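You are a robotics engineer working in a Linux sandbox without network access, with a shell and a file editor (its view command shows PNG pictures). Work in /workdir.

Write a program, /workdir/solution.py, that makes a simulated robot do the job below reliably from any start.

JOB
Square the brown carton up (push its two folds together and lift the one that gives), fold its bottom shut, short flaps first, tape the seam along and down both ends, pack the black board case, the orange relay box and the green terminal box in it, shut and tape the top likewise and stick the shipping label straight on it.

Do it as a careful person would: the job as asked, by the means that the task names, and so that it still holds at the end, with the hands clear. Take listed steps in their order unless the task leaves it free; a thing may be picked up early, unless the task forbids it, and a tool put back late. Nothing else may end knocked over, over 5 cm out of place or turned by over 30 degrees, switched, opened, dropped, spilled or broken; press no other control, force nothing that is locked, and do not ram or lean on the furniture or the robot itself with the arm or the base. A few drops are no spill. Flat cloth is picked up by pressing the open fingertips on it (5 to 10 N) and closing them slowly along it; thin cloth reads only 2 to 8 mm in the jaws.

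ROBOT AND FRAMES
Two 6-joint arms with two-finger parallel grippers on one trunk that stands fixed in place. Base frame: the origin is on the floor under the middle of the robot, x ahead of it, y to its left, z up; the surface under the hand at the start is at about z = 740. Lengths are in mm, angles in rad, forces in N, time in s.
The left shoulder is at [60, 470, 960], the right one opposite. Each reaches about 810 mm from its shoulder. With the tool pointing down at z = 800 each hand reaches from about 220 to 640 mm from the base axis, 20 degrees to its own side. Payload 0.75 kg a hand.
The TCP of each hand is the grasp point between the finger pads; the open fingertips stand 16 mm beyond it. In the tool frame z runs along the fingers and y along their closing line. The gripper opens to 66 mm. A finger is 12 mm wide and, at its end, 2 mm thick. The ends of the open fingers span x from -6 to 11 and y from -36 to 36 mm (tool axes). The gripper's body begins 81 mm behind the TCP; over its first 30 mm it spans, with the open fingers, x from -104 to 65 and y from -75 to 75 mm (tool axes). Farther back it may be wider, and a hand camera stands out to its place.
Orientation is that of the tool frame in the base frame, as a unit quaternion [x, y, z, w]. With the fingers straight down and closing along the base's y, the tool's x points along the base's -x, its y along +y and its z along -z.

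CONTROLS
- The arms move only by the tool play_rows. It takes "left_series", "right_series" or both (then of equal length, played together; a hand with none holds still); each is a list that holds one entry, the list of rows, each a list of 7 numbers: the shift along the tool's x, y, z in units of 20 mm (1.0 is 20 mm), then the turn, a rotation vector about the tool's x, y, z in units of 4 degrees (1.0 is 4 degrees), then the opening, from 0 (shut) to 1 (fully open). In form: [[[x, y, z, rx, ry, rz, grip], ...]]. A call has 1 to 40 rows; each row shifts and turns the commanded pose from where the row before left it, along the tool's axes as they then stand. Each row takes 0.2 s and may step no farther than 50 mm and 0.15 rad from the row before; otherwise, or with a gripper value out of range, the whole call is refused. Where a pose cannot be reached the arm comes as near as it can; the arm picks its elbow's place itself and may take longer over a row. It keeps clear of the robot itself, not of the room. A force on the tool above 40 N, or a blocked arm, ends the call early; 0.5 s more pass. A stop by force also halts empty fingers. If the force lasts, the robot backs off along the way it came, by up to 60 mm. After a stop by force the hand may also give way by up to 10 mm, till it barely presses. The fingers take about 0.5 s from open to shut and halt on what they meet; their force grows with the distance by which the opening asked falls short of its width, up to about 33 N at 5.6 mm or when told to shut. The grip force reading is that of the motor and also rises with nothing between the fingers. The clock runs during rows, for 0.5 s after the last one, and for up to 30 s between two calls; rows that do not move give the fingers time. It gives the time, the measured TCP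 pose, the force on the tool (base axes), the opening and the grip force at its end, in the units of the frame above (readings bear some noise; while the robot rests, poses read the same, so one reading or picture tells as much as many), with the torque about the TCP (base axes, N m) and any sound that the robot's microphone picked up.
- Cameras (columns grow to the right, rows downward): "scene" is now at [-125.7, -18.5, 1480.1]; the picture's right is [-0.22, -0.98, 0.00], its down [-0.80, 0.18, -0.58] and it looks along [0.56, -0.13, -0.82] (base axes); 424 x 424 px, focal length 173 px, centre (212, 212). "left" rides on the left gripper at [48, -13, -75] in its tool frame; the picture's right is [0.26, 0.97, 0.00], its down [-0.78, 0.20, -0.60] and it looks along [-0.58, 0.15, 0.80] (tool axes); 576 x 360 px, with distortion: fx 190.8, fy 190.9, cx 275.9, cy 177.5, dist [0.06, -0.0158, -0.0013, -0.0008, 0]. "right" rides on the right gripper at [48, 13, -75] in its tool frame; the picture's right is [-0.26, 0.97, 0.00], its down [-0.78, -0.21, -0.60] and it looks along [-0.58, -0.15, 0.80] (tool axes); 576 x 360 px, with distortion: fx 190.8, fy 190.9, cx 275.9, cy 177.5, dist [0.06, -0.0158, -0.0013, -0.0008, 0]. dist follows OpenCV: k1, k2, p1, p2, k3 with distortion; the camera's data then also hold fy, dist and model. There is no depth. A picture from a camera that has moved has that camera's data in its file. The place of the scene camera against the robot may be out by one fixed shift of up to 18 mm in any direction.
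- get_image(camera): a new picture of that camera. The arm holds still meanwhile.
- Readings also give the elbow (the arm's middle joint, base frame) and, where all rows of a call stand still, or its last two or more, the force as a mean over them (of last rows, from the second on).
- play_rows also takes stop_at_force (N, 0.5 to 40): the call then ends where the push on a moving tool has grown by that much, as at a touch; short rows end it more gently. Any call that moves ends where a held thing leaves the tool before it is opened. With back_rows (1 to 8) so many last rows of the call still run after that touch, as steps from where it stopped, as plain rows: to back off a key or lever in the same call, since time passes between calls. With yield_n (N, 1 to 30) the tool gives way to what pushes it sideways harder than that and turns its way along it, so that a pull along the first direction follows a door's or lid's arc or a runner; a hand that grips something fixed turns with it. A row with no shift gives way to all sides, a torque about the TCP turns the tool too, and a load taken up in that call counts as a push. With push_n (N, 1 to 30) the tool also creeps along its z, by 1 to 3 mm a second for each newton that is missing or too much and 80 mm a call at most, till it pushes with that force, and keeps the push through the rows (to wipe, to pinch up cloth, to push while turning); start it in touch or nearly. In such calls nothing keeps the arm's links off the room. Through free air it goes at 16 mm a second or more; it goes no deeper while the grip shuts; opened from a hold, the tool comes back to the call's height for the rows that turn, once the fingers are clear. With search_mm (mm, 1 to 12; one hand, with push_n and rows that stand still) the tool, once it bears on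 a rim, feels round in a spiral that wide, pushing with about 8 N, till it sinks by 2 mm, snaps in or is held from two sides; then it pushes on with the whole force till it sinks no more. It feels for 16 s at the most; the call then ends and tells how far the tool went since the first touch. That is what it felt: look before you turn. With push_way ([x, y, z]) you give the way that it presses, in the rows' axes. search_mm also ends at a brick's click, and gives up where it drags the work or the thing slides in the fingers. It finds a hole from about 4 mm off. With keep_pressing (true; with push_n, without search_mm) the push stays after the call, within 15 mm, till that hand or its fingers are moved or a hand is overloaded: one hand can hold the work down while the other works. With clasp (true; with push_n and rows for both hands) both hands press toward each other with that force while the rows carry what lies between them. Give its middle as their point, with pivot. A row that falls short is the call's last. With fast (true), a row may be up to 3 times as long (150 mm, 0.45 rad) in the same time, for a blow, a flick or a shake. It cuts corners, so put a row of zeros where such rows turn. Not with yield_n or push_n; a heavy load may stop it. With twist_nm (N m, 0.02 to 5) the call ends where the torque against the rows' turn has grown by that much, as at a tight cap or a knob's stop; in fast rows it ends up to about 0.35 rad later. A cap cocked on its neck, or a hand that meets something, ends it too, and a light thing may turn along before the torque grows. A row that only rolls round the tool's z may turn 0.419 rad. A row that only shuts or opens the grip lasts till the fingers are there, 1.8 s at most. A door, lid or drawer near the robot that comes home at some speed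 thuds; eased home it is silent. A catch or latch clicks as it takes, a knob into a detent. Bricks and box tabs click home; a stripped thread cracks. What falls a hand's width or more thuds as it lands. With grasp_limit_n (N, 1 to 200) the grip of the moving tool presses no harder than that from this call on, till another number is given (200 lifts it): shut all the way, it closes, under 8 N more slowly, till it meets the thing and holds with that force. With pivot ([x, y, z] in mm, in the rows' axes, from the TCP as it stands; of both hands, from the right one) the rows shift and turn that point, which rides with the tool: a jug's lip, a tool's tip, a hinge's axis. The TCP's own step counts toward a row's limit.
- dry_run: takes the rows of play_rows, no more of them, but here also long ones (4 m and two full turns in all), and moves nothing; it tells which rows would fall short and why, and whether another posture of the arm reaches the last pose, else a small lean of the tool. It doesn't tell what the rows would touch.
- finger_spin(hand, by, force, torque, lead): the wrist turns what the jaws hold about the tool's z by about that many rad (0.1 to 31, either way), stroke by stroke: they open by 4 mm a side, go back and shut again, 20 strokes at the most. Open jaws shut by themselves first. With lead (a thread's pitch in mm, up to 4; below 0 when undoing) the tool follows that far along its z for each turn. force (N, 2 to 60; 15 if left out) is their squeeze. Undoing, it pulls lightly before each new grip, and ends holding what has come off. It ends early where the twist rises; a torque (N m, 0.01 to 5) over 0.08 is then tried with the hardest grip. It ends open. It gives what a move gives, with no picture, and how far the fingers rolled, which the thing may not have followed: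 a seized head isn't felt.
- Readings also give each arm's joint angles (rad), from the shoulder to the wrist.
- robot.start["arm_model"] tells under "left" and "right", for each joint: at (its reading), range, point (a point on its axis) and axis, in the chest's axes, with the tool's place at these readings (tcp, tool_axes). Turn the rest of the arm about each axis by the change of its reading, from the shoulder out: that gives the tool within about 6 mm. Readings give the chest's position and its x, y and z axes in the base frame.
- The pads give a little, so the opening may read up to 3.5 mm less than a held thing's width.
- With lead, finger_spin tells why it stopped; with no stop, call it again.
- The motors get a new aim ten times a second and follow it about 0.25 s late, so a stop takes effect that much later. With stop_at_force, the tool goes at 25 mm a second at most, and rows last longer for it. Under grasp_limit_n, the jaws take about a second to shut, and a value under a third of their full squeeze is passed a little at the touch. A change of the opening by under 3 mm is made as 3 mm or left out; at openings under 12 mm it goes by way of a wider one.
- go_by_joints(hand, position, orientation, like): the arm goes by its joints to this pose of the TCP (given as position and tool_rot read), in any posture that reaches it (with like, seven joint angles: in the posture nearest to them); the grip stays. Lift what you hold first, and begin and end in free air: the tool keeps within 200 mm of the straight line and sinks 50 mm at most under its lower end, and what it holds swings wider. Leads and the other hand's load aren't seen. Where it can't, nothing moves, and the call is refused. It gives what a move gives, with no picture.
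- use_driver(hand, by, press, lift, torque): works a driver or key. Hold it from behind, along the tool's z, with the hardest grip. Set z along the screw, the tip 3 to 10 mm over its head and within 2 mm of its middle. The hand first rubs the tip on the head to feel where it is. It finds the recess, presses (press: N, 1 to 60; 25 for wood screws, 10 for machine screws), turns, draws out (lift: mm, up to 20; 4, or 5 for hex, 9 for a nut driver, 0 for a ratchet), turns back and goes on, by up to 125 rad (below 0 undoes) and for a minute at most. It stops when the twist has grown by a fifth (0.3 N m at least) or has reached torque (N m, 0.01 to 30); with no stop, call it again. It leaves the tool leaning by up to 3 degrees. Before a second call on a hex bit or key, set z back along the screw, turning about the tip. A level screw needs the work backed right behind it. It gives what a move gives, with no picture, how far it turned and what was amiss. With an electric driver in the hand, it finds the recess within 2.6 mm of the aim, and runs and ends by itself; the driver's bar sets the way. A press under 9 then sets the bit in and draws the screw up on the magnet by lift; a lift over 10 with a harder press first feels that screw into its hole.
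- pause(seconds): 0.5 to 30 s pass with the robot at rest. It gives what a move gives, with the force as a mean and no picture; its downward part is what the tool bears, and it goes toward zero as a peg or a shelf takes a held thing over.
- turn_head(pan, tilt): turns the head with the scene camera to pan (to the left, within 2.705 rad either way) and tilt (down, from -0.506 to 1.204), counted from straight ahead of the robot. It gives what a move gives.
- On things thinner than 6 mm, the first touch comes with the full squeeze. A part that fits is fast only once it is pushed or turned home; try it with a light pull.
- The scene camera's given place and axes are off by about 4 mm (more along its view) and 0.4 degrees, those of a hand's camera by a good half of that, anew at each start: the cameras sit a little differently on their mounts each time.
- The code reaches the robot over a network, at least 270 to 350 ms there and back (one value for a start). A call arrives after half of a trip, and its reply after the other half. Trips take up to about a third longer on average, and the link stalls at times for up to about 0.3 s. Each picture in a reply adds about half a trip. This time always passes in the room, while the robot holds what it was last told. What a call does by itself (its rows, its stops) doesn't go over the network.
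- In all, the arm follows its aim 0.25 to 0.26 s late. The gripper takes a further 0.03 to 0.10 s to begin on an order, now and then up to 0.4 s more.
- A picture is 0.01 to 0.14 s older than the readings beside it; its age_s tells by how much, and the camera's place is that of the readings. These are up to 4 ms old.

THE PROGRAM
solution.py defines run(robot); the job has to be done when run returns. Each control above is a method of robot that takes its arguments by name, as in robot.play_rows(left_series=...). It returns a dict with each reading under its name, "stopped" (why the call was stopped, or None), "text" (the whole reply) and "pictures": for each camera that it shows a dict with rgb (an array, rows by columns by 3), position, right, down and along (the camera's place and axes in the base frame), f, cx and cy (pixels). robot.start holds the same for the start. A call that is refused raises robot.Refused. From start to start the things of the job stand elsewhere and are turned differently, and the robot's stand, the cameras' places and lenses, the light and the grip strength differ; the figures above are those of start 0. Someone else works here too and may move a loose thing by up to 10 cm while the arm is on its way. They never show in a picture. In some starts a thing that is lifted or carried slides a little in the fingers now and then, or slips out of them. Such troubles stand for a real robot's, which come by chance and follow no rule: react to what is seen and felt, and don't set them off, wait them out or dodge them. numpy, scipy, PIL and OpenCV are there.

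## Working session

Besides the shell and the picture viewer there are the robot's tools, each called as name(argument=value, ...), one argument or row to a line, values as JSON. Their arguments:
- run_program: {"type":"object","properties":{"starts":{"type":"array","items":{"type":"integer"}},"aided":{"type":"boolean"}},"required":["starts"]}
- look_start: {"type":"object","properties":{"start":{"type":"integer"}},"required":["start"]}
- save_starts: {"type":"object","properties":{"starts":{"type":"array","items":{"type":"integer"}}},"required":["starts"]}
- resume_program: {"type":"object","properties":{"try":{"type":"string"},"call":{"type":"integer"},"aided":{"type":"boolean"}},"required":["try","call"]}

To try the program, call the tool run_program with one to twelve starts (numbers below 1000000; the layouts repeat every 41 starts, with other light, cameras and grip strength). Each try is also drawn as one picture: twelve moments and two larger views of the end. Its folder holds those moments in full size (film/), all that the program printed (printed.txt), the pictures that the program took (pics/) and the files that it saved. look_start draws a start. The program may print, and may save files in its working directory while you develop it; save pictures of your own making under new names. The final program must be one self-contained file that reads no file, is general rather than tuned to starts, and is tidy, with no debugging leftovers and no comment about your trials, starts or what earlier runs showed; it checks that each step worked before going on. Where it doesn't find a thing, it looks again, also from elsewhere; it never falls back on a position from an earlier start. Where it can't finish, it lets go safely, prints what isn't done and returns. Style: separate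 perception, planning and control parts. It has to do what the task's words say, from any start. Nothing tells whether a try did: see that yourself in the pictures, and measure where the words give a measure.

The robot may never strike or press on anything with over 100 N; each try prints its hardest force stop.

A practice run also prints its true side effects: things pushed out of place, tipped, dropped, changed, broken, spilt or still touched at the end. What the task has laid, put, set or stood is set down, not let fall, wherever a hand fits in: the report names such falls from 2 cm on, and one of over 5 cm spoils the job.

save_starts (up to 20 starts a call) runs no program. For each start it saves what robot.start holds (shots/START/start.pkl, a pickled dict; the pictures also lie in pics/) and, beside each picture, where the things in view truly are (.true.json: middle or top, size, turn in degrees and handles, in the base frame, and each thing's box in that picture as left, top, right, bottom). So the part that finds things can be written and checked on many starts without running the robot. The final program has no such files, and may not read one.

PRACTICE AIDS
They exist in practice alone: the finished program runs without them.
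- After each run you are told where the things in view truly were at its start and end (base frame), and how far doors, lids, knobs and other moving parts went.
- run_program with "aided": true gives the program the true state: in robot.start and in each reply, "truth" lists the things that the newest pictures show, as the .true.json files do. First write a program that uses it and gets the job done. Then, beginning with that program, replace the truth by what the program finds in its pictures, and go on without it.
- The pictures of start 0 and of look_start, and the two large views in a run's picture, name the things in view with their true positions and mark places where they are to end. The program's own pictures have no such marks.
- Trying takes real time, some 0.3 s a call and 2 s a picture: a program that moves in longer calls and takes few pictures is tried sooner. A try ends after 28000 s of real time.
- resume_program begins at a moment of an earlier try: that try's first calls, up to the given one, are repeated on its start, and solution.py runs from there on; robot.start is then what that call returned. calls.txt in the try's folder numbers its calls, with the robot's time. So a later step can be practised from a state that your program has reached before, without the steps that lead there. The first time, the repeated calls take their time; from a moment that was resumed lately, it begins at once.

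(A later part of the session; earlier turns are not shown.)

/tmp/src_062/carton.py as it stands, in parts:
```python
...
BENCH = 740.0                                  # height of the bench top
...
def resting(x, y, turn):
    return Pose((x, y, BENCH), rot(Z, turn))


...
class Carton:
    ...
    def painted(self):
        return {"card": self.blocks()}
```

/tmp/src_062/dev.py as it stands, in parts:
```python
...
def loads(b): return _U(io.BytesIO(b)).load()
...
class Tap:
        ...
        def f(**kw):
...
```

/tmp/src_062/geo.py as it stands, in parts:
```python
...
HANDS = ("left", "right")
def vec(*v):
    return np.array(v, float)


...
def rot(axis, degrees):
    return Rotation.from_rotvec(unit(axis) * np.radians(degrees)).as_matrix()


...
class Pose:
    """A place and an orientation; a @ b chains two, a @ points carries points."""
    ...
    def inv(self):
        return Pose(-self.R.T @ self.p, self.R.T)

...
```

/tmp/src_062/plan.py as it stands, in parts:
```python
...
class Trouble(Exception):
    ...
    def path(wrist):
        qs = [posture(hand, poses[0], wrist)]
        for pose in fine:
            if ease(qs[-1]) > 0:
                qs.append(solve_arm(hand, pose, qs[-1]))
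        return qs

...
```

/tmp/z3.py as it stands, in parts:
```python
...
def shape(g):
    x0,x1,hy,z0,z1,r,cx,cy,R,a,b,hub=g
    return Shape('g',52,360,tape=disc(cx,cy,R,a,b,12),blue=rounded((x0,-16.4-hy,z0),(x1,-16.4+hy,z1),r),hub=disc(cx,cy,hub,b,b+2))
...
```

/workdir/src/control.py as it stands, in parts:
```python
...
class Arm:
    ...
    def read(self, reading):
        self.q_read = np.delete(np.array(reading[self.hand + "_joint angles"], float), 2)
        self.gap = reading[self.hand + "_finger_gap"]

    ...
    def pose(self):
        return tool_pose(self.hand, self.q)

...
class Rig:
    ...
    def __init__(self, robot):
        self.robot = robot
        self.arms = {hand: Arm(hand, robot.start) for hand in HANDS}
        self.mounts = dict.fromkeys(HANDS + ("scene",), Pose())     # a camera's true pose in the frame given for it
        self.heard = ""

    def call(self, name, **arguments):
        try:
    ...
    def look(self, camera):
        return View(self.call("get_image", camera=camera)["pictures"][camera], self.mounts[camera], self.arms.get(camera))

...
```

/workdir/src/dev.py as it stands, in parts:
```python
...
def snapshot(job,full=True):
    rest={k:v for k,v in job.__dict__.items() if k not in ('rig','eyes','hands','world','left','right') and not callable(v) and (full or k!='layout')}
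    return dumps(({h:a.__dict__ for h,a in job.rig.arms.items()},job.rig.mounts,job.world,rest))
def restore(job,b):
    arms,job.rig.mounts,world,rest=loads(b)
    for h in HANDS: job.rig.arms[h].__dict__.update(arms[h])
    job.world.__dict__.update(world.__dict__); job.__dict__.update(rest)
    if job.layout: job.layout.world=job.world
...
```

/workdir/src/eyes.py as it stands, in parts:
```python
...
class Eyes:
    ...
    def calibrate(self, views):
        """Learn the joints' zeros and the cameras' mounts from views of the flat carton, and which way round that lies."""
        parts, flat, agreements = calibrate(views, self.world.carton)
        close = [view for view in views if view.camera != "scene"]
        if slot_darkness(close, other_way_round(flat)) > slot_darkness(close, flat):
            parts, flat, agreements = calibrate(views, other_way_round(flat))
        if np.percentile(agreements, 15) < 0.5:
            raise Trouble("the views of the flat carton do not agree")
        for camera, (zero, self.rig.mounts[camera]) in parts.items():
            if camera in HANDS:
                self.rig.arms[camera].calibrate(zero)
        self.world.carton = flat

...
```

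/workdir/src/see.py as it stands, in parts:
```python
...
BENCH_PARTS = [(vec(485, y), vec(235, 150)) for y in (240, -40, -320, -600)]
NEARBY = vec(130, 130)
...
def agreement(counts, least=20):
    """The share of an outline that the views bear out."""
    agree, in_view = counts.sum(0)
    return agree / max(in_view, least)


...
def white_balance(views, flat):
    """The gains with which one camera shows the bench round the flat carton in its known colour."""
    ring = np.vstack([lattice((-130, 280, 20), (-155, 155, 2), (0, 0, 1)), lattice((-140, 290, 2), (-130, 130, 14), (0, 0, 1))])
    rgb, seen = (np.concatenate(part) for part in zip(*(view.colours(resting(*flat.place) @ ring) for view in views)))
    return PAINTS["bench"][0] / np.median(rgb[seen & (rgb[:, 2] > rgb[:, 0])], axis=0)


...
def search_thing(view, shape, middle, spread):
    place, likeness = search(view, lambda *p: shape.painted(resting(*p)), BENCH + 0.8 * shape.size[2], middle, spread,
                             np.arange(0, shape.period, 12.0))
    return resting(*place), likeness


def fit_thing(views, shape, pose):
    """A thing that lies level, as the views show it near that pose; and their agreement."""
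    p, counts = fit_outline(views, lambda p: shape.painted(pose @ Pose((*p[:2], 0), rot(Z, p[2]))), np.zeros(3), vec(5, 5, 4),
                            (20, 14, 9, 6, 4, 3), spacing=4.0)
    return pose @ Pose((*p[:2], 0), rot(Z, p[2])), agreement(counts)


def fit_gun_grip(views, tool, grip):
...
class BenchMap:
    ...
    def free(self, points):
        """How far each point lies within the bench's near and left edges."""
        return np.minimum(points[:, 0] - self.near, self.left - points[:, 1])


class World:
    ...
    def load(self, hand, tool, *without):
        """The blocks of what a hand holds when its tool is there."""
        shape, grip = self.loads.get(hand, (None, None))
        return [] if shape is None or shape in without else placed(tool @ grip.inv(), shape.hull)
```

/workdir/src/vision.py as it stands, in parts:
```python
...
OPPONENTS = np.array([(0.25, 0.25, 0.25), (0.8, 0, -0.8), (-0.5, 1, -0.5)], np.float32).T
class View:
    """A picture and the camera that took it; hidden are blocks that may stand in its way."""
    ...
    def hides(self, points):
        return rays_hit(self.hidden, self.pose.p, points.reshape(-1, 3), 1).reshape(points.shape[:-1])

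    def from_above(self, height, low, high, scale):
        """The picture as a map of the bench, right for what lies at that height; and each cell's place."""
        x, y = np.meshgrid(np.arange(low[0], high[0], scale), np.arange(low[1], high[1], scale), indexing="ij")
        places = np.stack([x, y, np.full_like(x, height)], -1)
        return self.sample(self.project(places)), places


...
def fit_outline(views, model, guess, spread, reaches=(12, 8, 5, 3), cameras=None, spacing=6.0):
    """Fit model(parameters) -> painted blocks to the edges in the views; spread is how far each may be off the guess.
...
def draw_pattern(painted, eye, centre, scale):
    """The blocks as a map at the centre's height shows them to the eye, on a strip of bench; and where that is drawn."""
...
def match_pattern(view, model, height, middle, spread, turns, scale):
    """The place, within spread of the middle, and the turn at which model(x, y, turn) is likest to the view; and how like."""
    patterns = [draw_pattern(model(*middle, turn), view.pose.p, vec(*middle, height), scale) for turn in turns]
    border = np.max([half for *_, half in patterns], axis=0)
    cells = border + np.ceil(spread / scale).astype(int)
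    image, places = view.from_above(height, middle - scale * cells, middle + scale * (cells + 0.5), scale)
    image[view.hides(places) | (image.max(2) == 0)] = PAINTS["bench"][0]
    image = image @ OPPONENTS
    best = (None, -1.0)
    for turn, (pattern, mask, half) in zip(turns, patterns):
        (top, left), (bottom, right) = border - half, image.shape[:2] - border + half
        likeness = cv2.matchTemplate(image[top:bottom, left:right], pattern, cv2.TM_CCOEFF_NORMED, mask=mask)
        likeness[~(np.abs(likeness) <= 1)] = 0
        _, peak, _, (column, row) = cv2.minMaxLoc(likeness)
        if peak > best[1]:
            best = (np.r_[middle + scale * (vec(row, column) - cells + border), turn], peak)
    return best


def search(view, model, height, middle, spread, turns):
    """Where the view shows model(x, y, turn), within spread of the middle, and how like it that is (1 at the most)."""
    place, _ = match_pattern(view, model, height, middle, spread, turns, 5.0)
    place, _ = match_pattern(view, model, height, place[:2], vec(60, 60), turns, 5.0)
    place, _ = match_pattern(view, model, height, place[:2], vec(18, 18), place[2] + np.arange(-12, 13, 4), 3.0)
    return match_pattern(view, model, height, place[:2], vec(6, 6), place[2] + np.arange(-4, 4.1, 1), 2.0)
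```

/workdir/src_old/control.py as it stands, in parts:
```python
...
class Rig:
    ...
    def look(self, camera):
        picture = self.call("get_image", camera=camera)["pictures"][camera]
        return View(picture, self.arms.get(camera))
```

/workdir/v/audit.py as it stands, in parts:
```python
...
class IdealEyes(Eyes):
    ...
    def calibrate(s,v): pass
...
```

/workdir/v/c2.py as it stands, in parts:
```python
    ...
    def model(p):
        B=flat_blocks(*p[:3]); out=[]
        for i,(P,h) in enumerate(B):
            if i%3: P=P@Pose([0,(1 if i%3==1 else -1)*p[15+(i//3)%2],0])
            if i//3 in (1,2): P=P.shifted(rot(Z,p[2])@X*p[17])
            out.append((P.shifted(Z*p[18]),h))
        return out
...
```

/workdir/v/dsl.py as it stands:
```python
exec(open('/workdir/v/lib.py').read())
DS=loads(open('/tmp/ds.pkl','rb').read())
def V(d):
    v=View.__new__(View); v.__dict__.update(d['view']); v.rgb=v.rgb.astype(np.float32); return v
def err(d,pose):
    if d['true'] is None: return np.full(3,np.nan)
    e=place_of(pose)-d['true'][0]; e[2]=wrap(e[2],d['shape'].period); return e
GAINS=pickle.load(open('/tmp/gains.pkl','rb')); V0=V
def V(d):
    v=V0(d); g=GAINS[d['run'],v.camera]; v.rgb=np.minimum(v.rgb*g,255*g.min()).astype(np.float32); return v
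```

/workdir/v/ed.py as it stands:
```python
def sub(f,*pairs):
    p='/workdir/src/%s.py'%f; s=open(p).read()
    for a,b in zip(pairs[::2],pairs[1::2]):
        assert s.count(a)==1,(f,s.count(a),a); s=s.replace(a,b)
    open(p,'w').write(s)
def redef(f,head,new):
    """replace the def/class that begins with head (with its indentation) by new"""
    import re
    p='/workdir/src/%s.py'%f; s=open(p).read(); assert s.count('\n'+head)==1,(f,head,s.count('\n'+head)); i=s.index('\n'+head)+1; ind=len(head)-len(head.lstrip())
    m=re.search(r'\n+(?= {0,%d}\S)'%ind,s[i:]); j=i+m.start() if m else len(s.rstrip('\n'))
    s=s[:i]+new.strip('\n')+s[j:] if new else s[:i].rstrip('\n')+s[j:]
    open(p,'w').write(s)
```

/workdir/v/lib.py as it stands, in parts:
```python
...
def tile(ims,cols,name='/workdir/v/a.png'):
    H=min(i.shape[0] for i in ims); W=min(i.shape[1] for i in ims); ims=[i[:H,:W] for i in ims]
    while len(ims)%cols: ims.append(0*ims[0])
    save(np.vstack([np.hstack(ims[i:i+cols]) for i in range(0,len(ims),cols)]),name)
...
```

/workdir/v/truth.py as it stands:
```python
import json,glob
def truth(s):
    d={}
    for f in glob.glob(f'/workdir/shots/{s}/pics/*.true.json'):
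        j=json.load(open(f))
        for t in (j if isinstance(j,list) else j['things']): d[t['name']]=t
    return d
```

```bash
cd /workdir && cat src/plan.py src/body.py
```

```text
# ---------------------------------------------------------------- planning: room for the arms
FURNITURE = [block((200, -1500, 600), (1100, 600, BENCH)), block((-200, -640, 770), (180, 640, 835))]      # bench, robot's stand
PARK = vec(-0.1, -0.55, 1.5, 0, 1.5, 0)        # a posture that leaves the bench in the scene camera's view
JOINT_PACE = vec(16, 16, 14, 9, 9, 8)          # rows per rad
WRISTS = vec(0, 0, 0, 0, 1, 0), vec(0, 0, 0, np.pi, -1, np.pi)     # bent the usual way, and the other way


class Trouble(Exception):
    """Something did not work."""


def choose(options, merit, enough):
    """The first option whose merit is enough, else the one with the most; and that merit.

    The merit may yield several terms, of which the least counts."""
    best, most = None, -np.inf
    for option in options:
        terms, least = merit(option), np.inf
        for term in terms if isinstance(terms, types.GeneratorType) else [terms]:
            least = min(least, term)
            if least <= most:
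                break
        else:
            best, most = option, least
        if most >= enough:
            break
    return best, most


def distances(points, blocks):
    """How far each point is from each block; below zero inside it."""
    R, p, half = (np.array(part) for part in zip(*((pose.R, pose.p, half) for pose, half in blocks)))
    beyond = np.abs((points[None] - p[:, None]) @ R) - half[:, None]
    return np.linalg.norm(np.maximum(beyond, 0), axis=2) + np.minimum(beyond.max(2), 0)


def clearances(hand, q, skin, blocks):
    """How far each block is from the forearm and from the skin, which are points in the tool frame."""
    elbow, wrist, tool = arm_chain(hand, q)
    points = np.vstack([tool @ skin, np.linspace(elbow, wrist, 7)])
    return (distances(points, blocks) - np.r_[np.zeros(len(skin)), np.full(7, 38.0)]).min(1)


def between(a, b, mm, degrees):
    """Poses from just after a up to b, no farther apart than that."""
    count = int(np.max(vec(*a.gap(b)) / (mm, degrees))) + 1
    return [a.toward(b, k / count) for k in range(1, count + 1)]


def posture(hand, pose, wrist=WRISTS[0]):
    """The joint angles for a pose with the wrist bent that way, or None."""
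    q = solve_arm(hand, pose, wrist)
    if q is not None:
        if q[4] * wrist[4] < 0:
            q[3:] = q[3] + np.pi, -q[4], q[5] + np.pi
        q[[3, 5]] = wrap(q[[3, 5]], 2 * np.pi)
    return q


def ease(q):
    """How far (rad) a posture is from the joints' ends, from a straight wrist and from meeting the robot's body."""
    if q is None:
        return -1.0
    wrist = _ry(q[1]) @ vec(ELBOW_OFFSET + FOREARM * np.sin(q[2]), 0, UPPER_ARM + FOREARM * np.cos(q[2]))
    return min(joint_room(q), abs(q[4]) - 0.1, (np.hypot(wrist[0], max(0, wrist[2] - 60)) - 135) / 200)


def follow(hand, poses):
    """Joint angles along a list of poses, with the wrist bent the usual way if that will do; and their least ease."""
    fine = [pose for a, b in zip(poses, poses[1:]) for pose in between(a, b, 40, 8)]

    def path(wrist):
        qs = [posture(hand, poses[0], wrist)]
        for pose in fine:
            if ease(qs[-1]) > 0:
                qs.append(solve_arm(hand, pose, qs[-1]))
        return qs

    usual, other = ((qs, min(map(ease, qs))) for qs in map(path, WRISTS))
    return other if usual[1] < min(0.15, other[1] - 0.02) else usual


def hub(q):
    """A posture high above the bench, with the wrist bent a little the same way as in q."""
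    return vec(-0.1, -0.4, 1.9, 0, 0.4 * np.sign(q[4]), 0)


def find_route(hand, start, end, skin, blocks, margin=25.0):
    """Joint angles to go through from start to end, clear of the blocks; nearer only close to either end."""
    near = [(clearances(hand, q, skin, blocks) - 3, tool_pose(hand, q).p) for q in (start, end)]
    random = np.random.default_rng(1)

    def clear(a, b):
        for q in random.permutation(np.linspace(a, b, int(np.abs((b - a) * JOINT_PACE).max() * 1.5) + 2)):
            need = np.minimum(*(least + 0.1 * np.linalg.norm(tool_pose(hand, q).p - p) for least, p in near))
            if (clearances(hand, q, skin, blocks) < np.minimum(need, margin)).any():
                return False
        return True

    def nearby(q, spread):
        for _ in range(30):
            pose = tool_pose(hand, q + random.normal(size=6) * random.uniform(0, spread)).backed(random.uniform(0, 100))
            via = solve_arm(hand, pose.shifted(random.uniform(0, 200) * Z), q)
            if ease(via) > 0.15 and via[4] * end[4] > 0:
                return via
        return q

    def length(way):
        return np.linalg.norm(np.diff([start] + way, axis=0) * JOINT_PACE, axis=1).sum()

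    if clear(start, end):
        return [end]
    ways = [[nearby(start + random.uniform() * (end - start), 0.3), end] for _ in range(80)]
    ways += [[nearby(start, 0.2), nearby(end, 0.2), end] for _ in range(250)]
    ways += [[nearby(start, 0.1), hub(end), nearby(end, 0.1), end] for _ in range(60)]
    for way in sorted(ways, key=length):
        if all(clear(a, b) for a, b in zip([start] + way, way)):
            return way
    raise Trouble(f"there is no clear way for the {hand} arm")


def in_sight(hand, tool, points, opening=OPEN):
    """Which points a hand's camera sees past its own fingers."""
    camera = tool @ CAMERA[hand]
    c = camera.inv() @ points
    framed = (np.abs(c[:, 0]) < 1.2 * c[:, 2]) & (np.abs(c[:, 1]) < 0.8 * c[:, 2])
    return framed & ~rays_hit(finger_blocks(tool, opening), camera.p, points, 1)


def viewpoint(hand, start, points, eye, blocks):
    """A posture, clear of the blocks, whose camera shows the points from near that eye; None if there is none."""
    random, best = np.random.default_rng(3), (np.inf, None)
    for spread in np.linspace(0, 110, 1500):
        offset = random.normal(size=3) * spread
        sight = unit(points.mean(0) - eye - offset) + random.normal(size=3) * 0.25
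        tool = Pose(eye + offset, axes(sight, x=random.normal(size=3))) @ CAMERA[hand].inv()
        q = posture(hand, tool)
        cost = np.linalg.norm(offset) + 2 * np.abs((q - start) * JOINT_PACE).max() if ease(q) > 0.15 else np.inf
        if cost < best[0]:
            cost += 400 * (1 - in_sight(hand, tool, points).mean())
            if cost < best[0] and clearances(hand, q, hand_points(OPEN), blocks).min() > 30:
                best = (cost, q)
    return best[1]


def calibration_postures(hand, flat, blocks, count=8):
    """A tour of postures from which the flat carton tells most about the joints' zeros and the camera's mount."""
    base = resting(*flat.place) @ Pose(WIDTH / 2 * X)
    rim = base @ np.vstack([lattice((-185, 185, 7), (-124, 124, 2), (8, 8, 1)), lattice((-185, 185, 2), (-80, 80, 4), (8, 8, 1))])
    across = np.array([base.R[:, 1]] * 14 + [base.R[:, 0]] * 8)
    random, options = np.random.default_rng(2), []

    def information(q, seen):
        def pixels(x, points):
            camera = tool_pose(hand, q + x[:6] * ZERO_SPREAD) @ CAMERA[hand] @ small_pose(x[6:] * MOUNT_SPREAD)
            c = camera.inv() @ points[seen]
            return 190 * c[:, :2] / c[:, 2:]

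        at = pixels(np.zeros(12), rim)
        normal = pixels(np.zeros(12), rim + across) - at
        normal /= np.linalg.norm(normal, axis=1)[:, None]
        slopes = np.array([((pixels(1e-3 * e, rim) - at) * normal).sum(1) for e in np.eye(12)]) / 1e-3
        return slopes @ slopes.T

    for _ in range(8000):
        eye = base.p + random.uniform((-220, -300, 170), (150, 420, 380))
        sight = base.p + random.normal(size=3) * vec(50, 50, 0) - eye
        tool = Pose(eye, axes(sight, x=random.normal(size=3))) @ CAMERA[hand].inv()
        q = posture(hand, tool)
        if len(options) < 150 and ease(q) > 0.25 and abs(q[3]) < 2 and abs(q[5]) < 2.5:
            seen = in_sight(hand, tool, rim)
            if seen.sum() >= 13 and clearances(hand, q, hand_points(OPEN), blocks).min() > 50:
                options.append((q, information(q, seen)))
    if len(options) < count:
        raise Trouble(f"the {hand} hand cannot look at the carton")
    known, chosen, tour = np.eye(12), [], [PARK]
    for _ in range(count):
        q, gain = options.pop(int(np.argmax([np.linalg.slogdet(known + gain)[1] for _, gain in options])))
        known, chosen = known + gain, chosen + [q]
    while chosen:
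        tour.append(chosen.pop(int(np.argmin([np.abs((q - tour[-1]) * JOINT_PACE).max() for q in chosen]))))
    return tour[1:]


def waypoints(way, pose=None, opening=None, push=None):
    """A hand's part of a stage, spelt out as (pose, opening, push); what a waypoint leaves out stays as it was."""
    spelt = []
    for point in [] if way is None else way if isinstance(way, list) else [way]:
        for item in point if isinstance(point, tuple) else (point,):
            if isinstance(item, Pose):
                pose = item
            elif np.ndim(item):
                push = item
            else:
                opening = float(np.clip(item, 0, OPEN))
        spelt.append((pose, opening, push))
    return spelt


def course(plan, hand):
    """The poses that a plan takes a hand through, each with its opening."""
    spelt = [(None, OPEN, None)]
    for stage in plan:
        spelt += waypoints(stage.get(hand), *spelt[-1])
    return [(pose, opening) for pose, opening, _ in spelt if pose is not None]


def follow_plan(hand, plan):
    return follow(hand, [pose for pose, _ in course(plan, hand)])


def ease_of(plan):
    return min(follow_plan(hand, plan)[1] for hand in HANDS if course(plan, hand))


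def sweep(plan, load=np.zeros((0, 3))):
    """The points that the hands pass in a plan, with a load in the right one."""
    cloud = []
    for hand in HANDS:
        way = course(plan, hand)
        for (a, _), (b, opening) in zip(way[:1] + way, way):
            skin = np.vstack([hand_points(opening)] + [load] * (hand == "right"))
            cloud += [pose @ skin for pose in between(a, b, 30, 12)]
    return np.vstack(cloud)
# ---------------------------------------------------------------- models: the robot's body
OPEN = 66.0                                    # the gripper's widest opening
FINGER_POINTS = np.vstack([lattice((-back, fore, 2), (0, thick, 2), (z, z, 1)) for z, back, fore, thick in
                           ((16, 4, 8, 2), (-4, 11, 15, 8), (-24, 18, 22, 14), (-45, 25, 30, 20), (-68, 25, 28, 24))])
PALM_POINTS = np.vstack([lattice((-20, 20, 2), (-75, 75, 7), (-81, -105, 2)),        # the fingers' rail
                         lattice((45, 68, 2), (-28, 28, 3), (-72, -95, 2)),          # the camera
                         lattice((-104, -40, 3), (-25, 25, 2), (-90, -150, 3)),      # the bracket behind
                         lattice((-32, 32, 2), (-32, 32, 2), (-130, -220, 4))])      # the wrist
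HAND_BLOCKS = [block((-20, -75, -105), (68, 75, -78)), block((-104, -32, -225), (32, 32, -90))]
CAMERA = {hand: Pose((48, 13 * s, -75), axes(vec(-0.58, -0.15 * s, 0.8), x=vec(-0.26 * s, 0.97, 0)))
          for hand, s in SENSE.items()}


def hand_points(opening):
    """Points on the hand's skin, in the tool frame."""
    finger = FINGER_POINTS + opening / 2 * Y
    return np.vstack([PALM_POINTS, finger, finger * vec(1, -1, 1)])


def finger_blocks(tool, opening):
    return [(tool @ Pose((2, side * (opening / 2 + thick / 2), z)), vec(wide, thick / 2 + 1, long)) for side in (-1, 1)
            for z, long, wide, thick in ((6, 11, 12, 8), (-17, 12, 19, 16), (-55, 26, 27, 28))]


def arm_blocks(hand, q, opening):
    """Blocks that hold a whole arm."""
    elbow, wrist, tool = arm_chain(hand, q)
    blocks = finger_blocks(tool, opening) + [(tool @ pose, half) for pose, half in HAND_BLOCKS]
    for a, b in ((SHOULDER[hand], elbow), (elbow, wrist)):
        blocks.append((Pose((a + b) / 2, axes(b - a, x=vec(0.6, 0.7, 0.1))), vec(38, 38, np.linalg.norm(b - a) / 2 + 20)))
    return blocks
```

```bash
cd /workdir && cat v/lib.py | head -60; cat v/ds.py; ls -la /tmp/ds.pkl /tmp/gains.pkl; ls runs | tail -15
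```

```text
import sys; sys.path.insert(0,'/workdir/v')
from truth import truth
import pickle,glob,time,types
for _f in open('/workdir/src/ORDER').read().split()+['dev']: exec(compile(open('/workdir/src/%s.py'%_f).read(),_f,'exec'))
def save(im,n='/workdir/v/a.png'): cv2.imwrite(n,im[:,:,::-1])
def start(s): return pickle.load(open(f'/workdir/shots/{s}/start.pkl','rb'))
def overlay(v,painted,k=1.5,reach=4,spacing=6.):
    k=k*(3 if v.camera=='scene' else 1); im=cv2.resize(v.rgb.clip(0,255).astype(np.uint8),None,fx=k,fy=k,interpolation=cv2.INTER_CUBIC); px=lambda u:tuple(int(round(x)) for x in (u+.5)*k-.5)
    pts=[]
    for paint in painted:
        o=Outline(painted,paint,v.pose.p,v.hidden,spacing)
        if not len(o.points): continue
        pts.append(o.points)
        for u in v.project(o.points[(o.points-v.pose.p)@v.pose.R[:,2]>10]): cv2.circle(im,px(u),1,(255,0,0),-1)
        if len(PAINTS[paint])>1:
            uv,_,f,_=find_edges(v,v.pose,o,reach)
            for u in uv[f]: cv2.circle(im,px(u),1,(0,255,0),-1)
    if v.camera=='scene':
        k0=k/3; W,H=int(576*k0),int(360*k0); c=px(v.project(np.vstack(pts).mean(0))) if pts else (W,H); x=int(np.clip(c[0]-W//2,0,im.shape[1]-W)); y=int(np.clip(c[1]-H//2,0,im.shape[0]-H)); im=im[y:y+H,x:x+W]
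    return np.ascontiguousarray(im)
def tile(ims,cols,name='/workdir/v/a.png'):
    H=min(i.shape[0] for i in ims); W=min(i.shape[1] for i in ims); ims=[i[:H,:W] for i in ims]
    while len(ims)%cols: ims.append(0*ims[0])
    save(np.vstack([np.hstack(ims[i:i+cols]) for i in range(0,len(ims),cols)]),name)
def looks(run,names=None,calls=None):
    """for each recorded look: (n, name, job as it was before, args, kwargs, truth); the job's robot replays the pictures"""
    pics={}
    for r in records(run):
        if r[0]=='start': start0=r[2]
        if r[0]=='call' and r[2]=='get_image': pics[r[1]]=r[2:]; pics.pop(r[1]-45,None)
        if r[0]=='eye' and (names is None or r[2] in names) and (calls is None or r[1] in calls):
            _,n,name,n0,args,before,after,view=r; a,k=loads(args); tap=Tap(None,start0,pics,n0-view); job=Job(tap); restore(job,before)
            if view: a[0]=job.rig.look(a[0])
            job.after=loads(after)[2]
            yield n,name,job,a,k,{t['name']:t for t in (pics[n][2].get('truth') or [])} if n in pics else {}
__all__=[k for k in list(globals()) if not k.startswith('__')]
"""dataset of looks for things: /tmp/ds.pkl"""
exec(open('/workdir/v/lib.py').read())
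out=[]
for d in sorted(glob.glob('/workdir/runs/*')):
    b=os.path.basename(d)
    if int(b.split('_')[0]) not in map(int,sys.argv[1:]): continue
    run=b; T={}; truthat={}
    for r in records(run):
        if r[0]=='call':
            N={t['name']:t for t in r[4].get('truth') or []}; truthat[r[1]]=(N,r[2])
    for n,name,job,a,k,N in looks(run,('thing','closely')):
        if name=='thing': view,shape=a; view=job.eyes.seeing(view,shape)
        else: shape,hand=a; view=job.eyes.views([hand],shape)[0]
        tn=TRUE_NAME.get(shape,shape.name); t=N.get(tn); seen=t is not None
        if t is None:
            for m in sorted(truthat,key=lambda m:abs(m-n))[:14]:
                if tn in truthat[m][0]: t=truthat[m][0][tn]; break
        view.rgb=view.rgb.round().astype(np.uint8)
        out.append(dict(run=b,n=n,name=name,view=view.__dict__,shape=shape,last=job.world.places.get(shape),map=job.world.map,seen=seen,true=None if t is None else (vec(*t['centre'][:2],t['yaw']+90*(shape is FEEDER)),t['centre'][2],t.get('tilt'))))
open('/tmp/ds.pkl','wb').write(dumps(out)); print(len(out))
-rw-r--r-- 1 agent agent 574344765 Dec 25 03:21 /tmp/ds.pkl
-rw-r--r-- 1 agent agent      5405 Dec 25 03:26 /tmp/gains.pkl
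062_start1
062_start13
062_start2
063_start13
064_start13
065_start1
065_start13
065_start14
065_start19
065_start2
065_start25
065_start27
065_start3
065_start5
065_start8
```

```bash
cd /workdir && cat > /tmp/e1.py <<'EOF'
import sys; sys.path.insert(0,'/workdir/v')
from ed import *
sub('vision','''def search(view, model, height, middle, spread, turns):
    """Where the view shows model(x, y, turn), within spread of the middle, and how like it that is (1 at the most)."""
    place, _ = match_pattern(view, model, height, middle, spread, turns, 5.0)
    place, _ = match_pattern(view, model, height, place[:2], vec(60, 60), turns, 5.0)
    place, _ = match_pattern(view, model, height, place[:2], vec(18, 18), place[2] + np.arange(-12, 13, 4), 3.0)
    return match_pattern(view, model, height, place[:2], vec(6, 6), place[2] + np.arange(-4, 4.1, 1), 2.0)
''','''def likeness_of(view, painted, centre):
    """How like the blocks are to what the view shows of their place (1 at the most); less if much of it is hidden."""
    pattern, mask, half = draw_pattern(painted, view.pose.p, centre, 2.0)
    image, places = view.from_above(centre[2], centre[:2] - 2 * half, centre[:2] + 2 * half + 1, 2.0)
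    shown = (mask > 0) & ~view.hides(places) & (image.max(2) > 0)
    if not shown.any():
        return 0.0
    a, b = ((part[shown] - part[shown].mean(0)).ravel() for part in (pattern, image @ OPPONENTS))
    return a @ b / np.sqrt((a @ a) * (b @ b) + 1) * min(1, shown.sum() / mask.sum() / 0.6)


def search(view, model, height, middle, spread, turns):
    """Where the view shows model(x, y, turn), within spread of the middle, and how like it that is."""
    place = match_pattern(view, model, height, middle, spread, turns, 5.0)
    place = match_pattern(view, model, height, place[:2], vec(60, 60), turns, 5.0)
    place = match_pattern(view, model, height, place[:2], vec(18, 18), place[2] + np.arange(-12, 13, 4), 3.0)
    place = match_pattern(view, model, height, place[:2], vec(6, 6), place[2] + np.arange(-4, 4.1, 1), 2.0)
    return place, likeness_of(view, model(*place), vec(*place[:2], height))
''','''is likest to the view; and how like."""''','''is likest to the view."""''','''            best = (np.r_[middle + scale * (vec(row, column) - cells + border), turn], peak)
    return best
''','''            best = (np.r_[middle + scale * (vec(row, column) - cells + border), turn], peak)
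    return best[0]
''')
redef('see','def fit_thing(','''
def fit_thing(views, shape, pose):
    """A thing that lies level, as the views show it near that pose; and their agreement. Their height may be a little out."""
    p, counts = fit_outline(views, lambda p: shape.painted(pose @ Pose(p[:3], rot(Z, p[3]))), np.zeros(4), vec(3, 3, 2, 3),
                            (20, 14, 9, 6, 4, 3), spacing=4.0)
    return pose @ Pose((*p[:2], 0), rot(Z, p[3])), agreement(counts)
''')
sub('control','''        self.heard = ""

    def call''','''        self.gains = dict.fromkeys(self.mounts, np.ones(3))         # what undoes a camera's colour cast
        self.heard = ""

    def call''','''        return View(self.call("get_image", camera=camera)["pictures"][camera], self.mounts[camera], self.arms.get(camera))''',
'''        picture = self.call("get_image", camera=camera)["pictures"][camera]
        return View(picture, self.mounts[camera], self.arms.get(camera), self.gains[camera])''')
sub('eyes','''            if camera in HANDS:
                self.rig.arms[camera].calibrate(zero)''','''            self.rig.gains[camera] = self.rig.gains[camera] * white_balance([view for view in views if view.camera == camera], flat)
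            if camera in HANDS:
                self.rig.arms[camera].calibrate(zero)''',
'''"""Learn the joints' zeros and the cameras' mounts from views''','''"""Learn the joints' zeros and the cameras' mounts and colours from views''',' and which way round that lies."""',' and which way round it lies."""')
sub('dev','''job.rig.mounts,job.world,rest))''','''(job.rig.mounts,job.rig.gains),job.world,rest))''','''    arms,job.rig.mounts,world,rest=loads(b)
''','''    arms,m,world,rest=loads(b)
    if isinstance(m,dict): job.rig.mounts=m
    else: job.rig.mounts,job.rig.gains=m
''')
EOF
python3 /tmp/e1.py && sed -i 's/s.world.map=BenchMap(View(S\[.pictures.\]\[.scene.\],hidden=hid)/v=View(S["pictures"]["scene"]); v.hidden=hid; s.world.map=BenchMap(v/' v/audit.py
cat > /tmp/t1.py <<'EOF'
exec(open('/workdir/v/dsl.py').read())
import collections
part=int(sys.argv[1]); res=[]
T=[d for d in DS if d['name']=='thing']
for i,d in enumerate(T):
    if i%2!=part: continue
    v=V(d); sh=d['shape']; regs=([] if d['last'] is None else [(d['last'].p[:2],NEARBY)])+(BENCH_PARTS if (i//2)%3==0 or d['last'] is None or v.camera!='scene' else [])
    for reg in regs:
        p,l=search_thing(v,sh,*reg); e=err(d,p); ok=np.hypot(*e[:2])<20 and abs(e[2])<15
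        if d['map'] and d['map'].free(p.p[None])<=-10: continue
        res.append((d['run'],d['n'],sh.name,v.camera,ok,l,d['seen'],e))
pickle.dump(res,open('/tmp/r%d.pkl'%part,'wb'))
EOF
(python3 /tmp/t1.py 0; python3 /tmp/t1.py 1) 2>&1 | tail; python3 - <<'EOF'
import pickle,numpy as np,collections
R=sum((pickle.load(open('/tmp/r%d.pkl'%p,'rb')) for p in (0,1)),[])
G=collections.defaultdict(list)
for r in R: G[r[2],r[3]=='scene',bool(r[4])].append(r)
for k in sorted(G):
    rs=sorted(G[k],key=lambda r:r[5]*(1 if k[2] else -1)); print(k,len(rs),' '.join('%.2f(%s#%d)'%(r[5],r[0].replace('_start','_')[1:],r[1]) for r in rs[:4]),'med %.2f'%np.median([r[5] for r in rs]))
EOF
```

```text
Still running in the background as job /tmp/bash_jobs.1000/e99d52e4e076 (pid 15650).
```

```bash
cd /workdir; ls -la /tmp/r0.pkl /tmp/r1.pkl; ps aux | grep t1.py | head -3; free -m; ./lg 65_19 | grep -n -A60 '@5' | cut -c1-150 | sed -n 18,62p
```

```text
-rw-r--r-- 1 agent agent 106605 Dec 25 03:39 /tmp/r0.pkl
agent    15884  0.0  0.0   4320  2680 ?        S    03:50   0:00 grep t1.py
               total        used        free      shared  buff/cache   available
Mem:            3984        1013        2935          13         271        2970
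Swap:              0           0           0
273-#223 R(402 -648 762) e(-1 -1 2)0
274-#224 R(401 -648 829) e(-2 -0 -1)1
275-#225 R(322 -499 1269) e(-2 -2 1)0
276-#226 scene
277-*226 thing tape(460 -643 -10) s0.91 f0.92
278-#227 R(484 -512 1219) e(-0 1 2)0
279-#228 J R(474 -512 1371) e(-10 0 155)46
280-#229 R(401 -663 830) e(0 1 -0)0
281-#230 right
282-*230 closely tape(456 -637 -9) err(-13 -0 -1) f0.65
283-#231 R(398 -661 831) e(1 -1 0)0
284-#232 R(399 -646 771) e(1 1 1)0
285-#233 R(398 -647 768) e(-1 0 -1)0
286-#234 R(397 -647 763) e(-1 -2 1)1
287-#235 R(399 -648 762) e(0 -3 -0)0 g20.8 |gun (471 -640 772) y-9 t5 |carton (314 -216 864) y-60 t90
288-#236 R(478 -616 876) e(-1 -2 1)1 F(6 -7 -8) g20.8
289-#237 R(480 -350 1164) e(1 0 -2)0 F(3 -2 -10) g20.8
290-#238 scene
291-*238 carton bu (376 -181 -60) a89 (90 90 90 90) err(-5 -2 0 -0) a89 f0.84
292-#239 L(339 -134 929) e(-8 -6 -2)1 F(-9 12 22) R(400 -206 1136) e(-0 1 3)1 F(-1 0 2) g20.8
293-#240 right
294-#241 scene
295-#242 left
296-*242 gun_grip (3 -2 -8)(-1 -1 -0) f0.52
297-#243 scene
298-*243 carton bu (376 -181 -60) a88 (90 90 90 90) err(-5 -2 0 -0) a89 f0.91
299-#244 L(339 -135 929) e(-8 -6 -1)1 F(-8 10 24) R(406 -202 1136) e(0 -1 -0)1 F(-6 -7 -7) g20.8
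300-#245 R(407 -200 1136) e(1 1 0)0 F(-6 -5 -4) g20.8
301-!#246 L(340 -134 930) e(-7 -6 -0)1 F(-6 10 24) R(407 -198 1128) e(1 3 4)1 F(-0 -0 12) g20.8 heard: rip
302-!#247 L(340 -135 931) e(-7 -6 -0)1 F(-2 2 28) R(398 -179 1117) e(5 -2 1)2 F(-2 -2 6) g20.5 heard: rip
303-!#248 L(340 -134 930) e(-7 -6 -1)1 F(-2 2 28) R(407 -199 1118) e(3 -1 2)2 F(4 7 3) g20.5 heard: rip
304-#249 L(340 -135 929) e(-7 -6 -1)1 F(-7 10 25) R(510 -384 1081) e(-35 62 79)26 F(-10 1 -4) g20.5
305-#250 L(340 -134 929) e(-7 -6 -1)1 F(-5 8 25) R(546 -444 1004) e(0 2 2)2 F(-5 1 -1) g20.5
306-#251 right
307-#252 scene
308-#253 left
309-*253 gun_grip (2 0 -5)(-0 1 -0) f0.57
310-#254 scene
311-*254 carton bu (376 -181 -60) a88 (90 90 90 90) err(-7 -2 0 0) a89 f0.64 s0.40 f0.30
312-#255 L(340 -135 930) e(-6 -6 -1)1 F(-6 7 25) R(547 -445 1001) e(0 1 1)2 F(3 0 2) g20.5
313-#256 R(545 -445 1000) e(-1 1 -1)0 F(9 -3 -10) g20.5
314-!#257 L(340 -135 930) e(-7 -7 -0)1 F(-5 4 27) R(538 -434 996) e(-1 -0 -2)3 F(10 -8 -6) g20.8 heard: rip
315-!#258 L(340 -135 930) e(-7 -6 -1)1 F(-4 5 27) R(539 -433 975) e(-1 1 -2)3 F(4 -7 2) g20.8 heard: rip
316-#259 L(340 -135 930) e(-7 -7 -1)1 F(-4 4 27) R(539 -433 962) e(-0 1 -2)3 F(5 -7 1) g21.1
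--ls: cannot access '/tmp/r1.pkl': No such file or directory
```

```bash
cd /workdir && for s in 19 13 1 25; do echo == $s; ./lg 65_$s | awk '/^@5/{f=1} /^@6/{f=0} f' | awk '/gun_grip/{n++} n>=3' | grep -E '^!?#[0-9]+ (L|R)|share|Trouble' | sed -E 's/L\([^)]*\) e\([^)]*\)[0-9]+( F\([^)]*\))? R/R/' | cut -c1-110 | head -16; done; python3 - <<'EOF'
import pickle,numpy as np,collections,os,time
while not os.path.exists('/tmp/r1.pkl'): time.sleep(2)
time.sleep(1)
R=sum((pickle.load(open('/tmp/r%d.pkl'%p,'rb')) for p in (0,1)),[])
G=collections.defaultdict(list)
for r in R: G[r[2][:6],r[3]=='scene',bool(r[4])].append(r)
for k in sorted(G):
    rs=sorted(G[k],key=lambda r:r[5]*(1 if k[2] else -1)); print(k,len(rs),' '.join('%.2f(%s#%d)'%(r[5],r[0].replace('_start','_')[1:],r[1]) for r in rs[:4]),'med %.2f'%np.median([r[5] for r in rs]))
EOF
```

```text
== 19
#266 R(470 -315 1123) e(-1 1 -6)2 F(2 0 -12) g20.8
#267 R(470 -317 1127) e(-1 -1 -1)1 F(2 -1 -10) g20.8
!#268 R(474 -319 1115) e(3 -2 -1)2 F(3 2 7) g20.5 heard: snap, rip
!#269 R(472 -316 1105) e(-1 6 -4)2 F(2 1 6) g20.5 heard: rip
!#270 R(422 -234 1104) e(-4 5 -5)2 F(-2 -3 2) g20.5 heard: rip, rip, rip
#271 L(324 -81 981) e(1 -0 -3)0 |carton (315 -210 864) y-60 t90
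#273 L(324 -81 982) e(0 0 -2)1
#274 L(393 -76 959) e(2 -3 0)0
#275 L(393 -72 961) e(2 0 2)1
#276 L(392 -70 956) e(1 2 -2)1
#277 L(390 -73 957) e(-1 -1 -2)0
#278 L(391 -75 929) e(0 -2 1)0
#279 L(390 -76 928) e(-1 -4 -1)1 F(-6 5 23)
#280 R(378 -151 1105) e(-0 0 -3)1 F(-2 -10 2) g20.5
#281 R(378 -151 1105) e(-0 0 -3)1 F(-0 -9 2) g20.5
#282 R(371 -143 1101) e(-7 9 -8)2 F(-2 -4 -2) g20.5
== 13
#257 R(483 -341 1122) e(2 -0 -2)1 F(3 -2 -11) g21.8
#258 R(480 -339 1125) e(-0 2 1)0 F(10 3 -4) g21.8
#259 R(480 -341 1123) e(-0 -1 -1)0 F(10 2 -7) g21.8
!#260 R(484 -345 1113) e(3 -5 1)4 F(2 0 8) g21.8 heard: snap, rip
!#261 R(483 -342 1102) e(-0 3 -3)2 F(-0 -0 6) g21.8 heard: rip
!#262 R(437 -263 1102) e(-2 -1 -3)2 F(4 -1 1) g21.8 heard: rip, rip, rip
#263 L(349 -104 986) e(1 -4 3)0 |carton (328 -228 864) y-62 t90
#265 L(348 -103 985) e(1 -2 2)0
#266 L(417 -94 958) e(2 -1 -0)0
#267 L(416 -91 962) e(1 1 3)1
#268 L(412 -94 961) e(-3 -2 2)0
#269 L(416 -92 954) e(1 1 -5)1
#270 L(416 -93 928) e(1 -0 -1)0
#271 L(416 -94 928) e(1 -2 -1)1 F(6 -5 26)
!#272 R(396 -179 1103) e(4 -5 -2)1 F(-1 -10 6) g21.8 heard: rip, rip
#273 R(292 15 1085) e(33 -64 81)27 F(0 -10 -3) g21.8
== 1
#266 R(463 -318 1125) e(1 -0 -2)2 F(2 -0 -11) g21.8
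#267 R(464 -320 1129) e(1 -3 2)1 F(4 -2 -8) g21.8
#268 R(462 -316 1128) e(-1 2 1)0 F(10 3 -4) g21.8
#269 R(462 -318 1128) e(-0 -1 1)0 F(10 3 -2) g21.8
!#270 R(465 -322 1116) e(2 -4 1)3 F(2 -1 6) g21.6 heard: rip
!#271 R(464 -318 1105) e(-1 4 -3)3 F(2 -0 6) g21.6 heard: rip
!#272 R(418 -239 1105) e(-1 1 -2)2 F(-3 -7 3) g21.6 heard: rip, rip, rip
#273 L(319 -79 983) e(0 -1 -0)0
#275 L(318 -78 982) e(-1 -0 -1)0
#276 L(389 -75 959) e(1 -2 1)1
#277 L(388 -72 959) e(-0 0 0)0
#278 L(389 -72 929) e(1 1 0)1
#279 L(389 -73 929) e(0 -1 0)1 F(-5 5 24)
!#280 R(373 -156 1106) e(2 -1 -1)0 F(-0 -9 2) g21.6 heard: rip, rip
#281 R(270 29 1096) e(39 -70 89)30 F(1 -11 -4) g21.6
#282 R(234 98 1011) e(3 -1 5)3 F(2 -12 -2) g21.6
== 25
#286 R(503 -329 1117) e(0 -1 -5)1 F(-4 -2 -8) g21.8
#287 R(503 -328 1120) e(0 -0 -2)0 F(2 -1 -12) g21.8
#288 R(504 -327 1124) e(1 1 3)1 F(6 0 -9) g21.8
#289 R(503 -326 1122) e(-1 2 1)1 F(11 3 -4) g21.8
!#290 R(504 -330 1110) e(1 -2 1)3 F(0 -1 9) g21.8 heard: snap, rip
!#291 R(503 -326 1099) e(-2 6 -3)3 F(0 1 7) g21.8 heard: rip
!#292 R(458 -247 1099) e(-1 2 -3)3 F(8 1 -1) g21.8 heard: rip, rip, rip
#293 L(367 -95 985) e(-1 -0 2)0 |carton (350 -216 864) y-60 t90
#295 L(368 -95 987) e(-1 -0 3)1
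#296 L(431 -79 960) e(-0 2 1)0
#297 L(432 -81 959) e(1 -0 0)0
#298 L(432 -80 930) e(1 0 1)0
#299 L(433 -82 928) e(2 -1 -1)1 F(-1 1 23)
!#300 R(412 -167 1099) e(2 -3 -3)1 F(-1 -8 3) g21.8 heard: rip, rip
#301 R(306 21 1085) e(35 -62 81)27 F(-1 -11 -4) g21.8
#302 R(273 79 1008) e(2 -4 4)2 F(-1 -12 -3) g21.8
('black ', False, False) 50 0.53(65_2#497) 0.52(65_2#525) 0.52(65_2#553) 0.49(65_2#553) med 0.32
('black ', True, False) 171 0.71(58_2#46) 0.70(65_2#46) 0.70(62_2#46) 0.70(59_2#46) med 0.47
('black ', True, True) 182 0.77(65_2#376) 0.77(65_2#376) 0.84(65_13#306) 0.85(65_13#395) med 0.92
('green ', False, False) 106 0.50(59_27#348) 0.50(59_27#321) 0.50(59_27#315) 0.50(59_27#205) med 0.30
('green ', False, True) 16 0.45(59_27#318) 0.45(59_27#291) 0.45(59_27#256) 0.46(59_27#202) med 0.65
('green ', True, False) 183 0.59(59_0#55) 0.56(59_27#194) 0.56(59_27#283) 0.56(59_27#195) med 0.47
('green ', True, True) 178 0.26(65_14#186) 0.49(59_27#310) 0.50(59_27#337) 0.73(65_14#189) med 0.82
('label ', True, False) 79 0.89(59_5#43) 0.89(59_8#45) 0.89(65_5#43) 0.89(65_8#45) med 0.57
('label ', True, True) 32 0.88(59_0#45) 0.88(59_0#45) 0.88(65_3#44) 0.88(59_3#44) med 0.89
('orange', False, False) 183 0.59(59_19#153) 0.58(59_19#242) 0.58(59_19#207) 0.58(59_19#296) med 0.27
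('orange', False, True) 72 0.60(59_19#382) 0.60(59_19#150) 0.60(59_19#150) 0.60(59_19#239) med 0.73
('orange', True, False) 272 0.60(65_13#499) 0.60(65_13#538) 0.60(65_13#433) 0.60(65_13#469) med 0.39
('orange', True, True) 250 0.71(65_19#114) 0.71(65_19#114) 0.71(65_14#180) 0.71(59_0#48) med 0.80
('tape g', False, False) 5 0.86(59_8#397) 0.86(59_8#384) 0.86(59_8#391) 0.86(59_8#378) med 0.86
('tape g', False, True) 6 0.93(59_8#384) 0.93(59_8#378) 0.93(59_8#391) 0.93(59_8#397) med 0.93
('tape g', True, False) 301 0.93(58_17#102) 0.93(58_17#102) 0.93(59_27#131) 0.93(59_27#131) med 0.53
('tape g', True, True) 252 0.89(65_13#305) 0.89(65_13#197) 0.90(65_14#310) 0.90(65_13#198) med 0.92
```

```bash
cd /workdir && cat > /tmp/t2.py <<'EOF'
exec(open('/workdir/v/dsl.py').read())
R=sum((pickle.load(open('/tmp/r%d.pkl'%p,'rb')) for p in (0,1)),[])
for r in R:
    if not r[4] and r[5]>.8 and r[0][:3] in('059','058') and (r[0],r[1]) in (('059_start8',397),('058_start17',102),('059_start5',43)): print(r)
ims=[]
for run,n in (('065_start19',114),('065_start14',180),('059_start19',382),('059_start27',318),('065_start14',186),('065_start14',189),('065_start2',376),('059_start27',310),('065_start13',46),('065_start13',47),('065_start13',48),('065_start1',47)):
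    d=[d for d in DS if d['run']==run and d['n']==n and d['name']=='thing']
    if not d: continue
    d=d[0]; v=V(d); sh=d['shape']; p=d['true'][0]; c=vec(*p[:2],BENCH+.8*sh.size[2])
    pat,mask,half=draw_pattern(sh.painted(resting(*p)),v.pose.p,c,2.)
    im,pl=v.from_above(c[2],c[:2]-2*half,c[:2]+2*half+1,2.); h=v.hides(pl); im2=im.copy(); im2[h]*=.5
    pat=pat@np.linalg.inv(OPPONENTS); o=np.zeros((200,200,3),np.uint8); t=np.vstack([im2,pat*mask[...,None]]).clip(0,255).astype(np.uint8); k=min(200/t.shape[1],330/t.shape[0]); t=cv2.resize(t,None,fx=k,fy=k); o=np.zeros((332,202,3),np.uint8); o[:t.shape[0],:t.shape[1]]=t; ims.append(o)
    print(run,n,sh.name,v.camera,'%.2f'%likeness_of(v,sh.painted(resting(*p)),c),d['true'][1:])
tile(ims,6)
EOF
python3 /tmp/t2.py
```

```text
('058_start17', 102, 'tape gun', 'scene', np.False_, np.float32(0.9345395), False, array([nan, nan, nan]))
('058_start17', 102, 'tape gun', 'scene', np.False_, np.float32(0.9348905), False, array([nan, nan, nan]))
('059_start5', 43, 'label feeder', 'scene', np.False_, np.float32(0.892653), False, array([nan, nan, nan]))
('059_start8', 397, 'tape gun', 'right', np.False_, np.float32(0.8621126), True, array([ 51.,  55., 152.]))
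065_start19 114 orange relay box scene 0.71 (757.0, 0)
065_start14 180 orange relay box scene 0.51 (757.0, 0)
059_start19 382 orange relay box left 0.54 (757.0, 0)
059_start27 318 green terminal box left 0.42 (755.0, 0)
065_start14 186 green terminal box scene 0.21 (755.0, 0)
065_start14 189 green terminal box scene 0.59 (755.0, 0)
065_start2 376 black board case scene 0.64 (753.0, 0)
059_start27 310 green terminal box scene 0.38 (755.0, 0)
065_start13 46 orange relay box scene 0.77 (757.0, 0)
065_start13 47 green terminal box scene 0.82 (755.0, 0)
065_start1 47 orange relay box scene 0.72 (757.0, 0)
```

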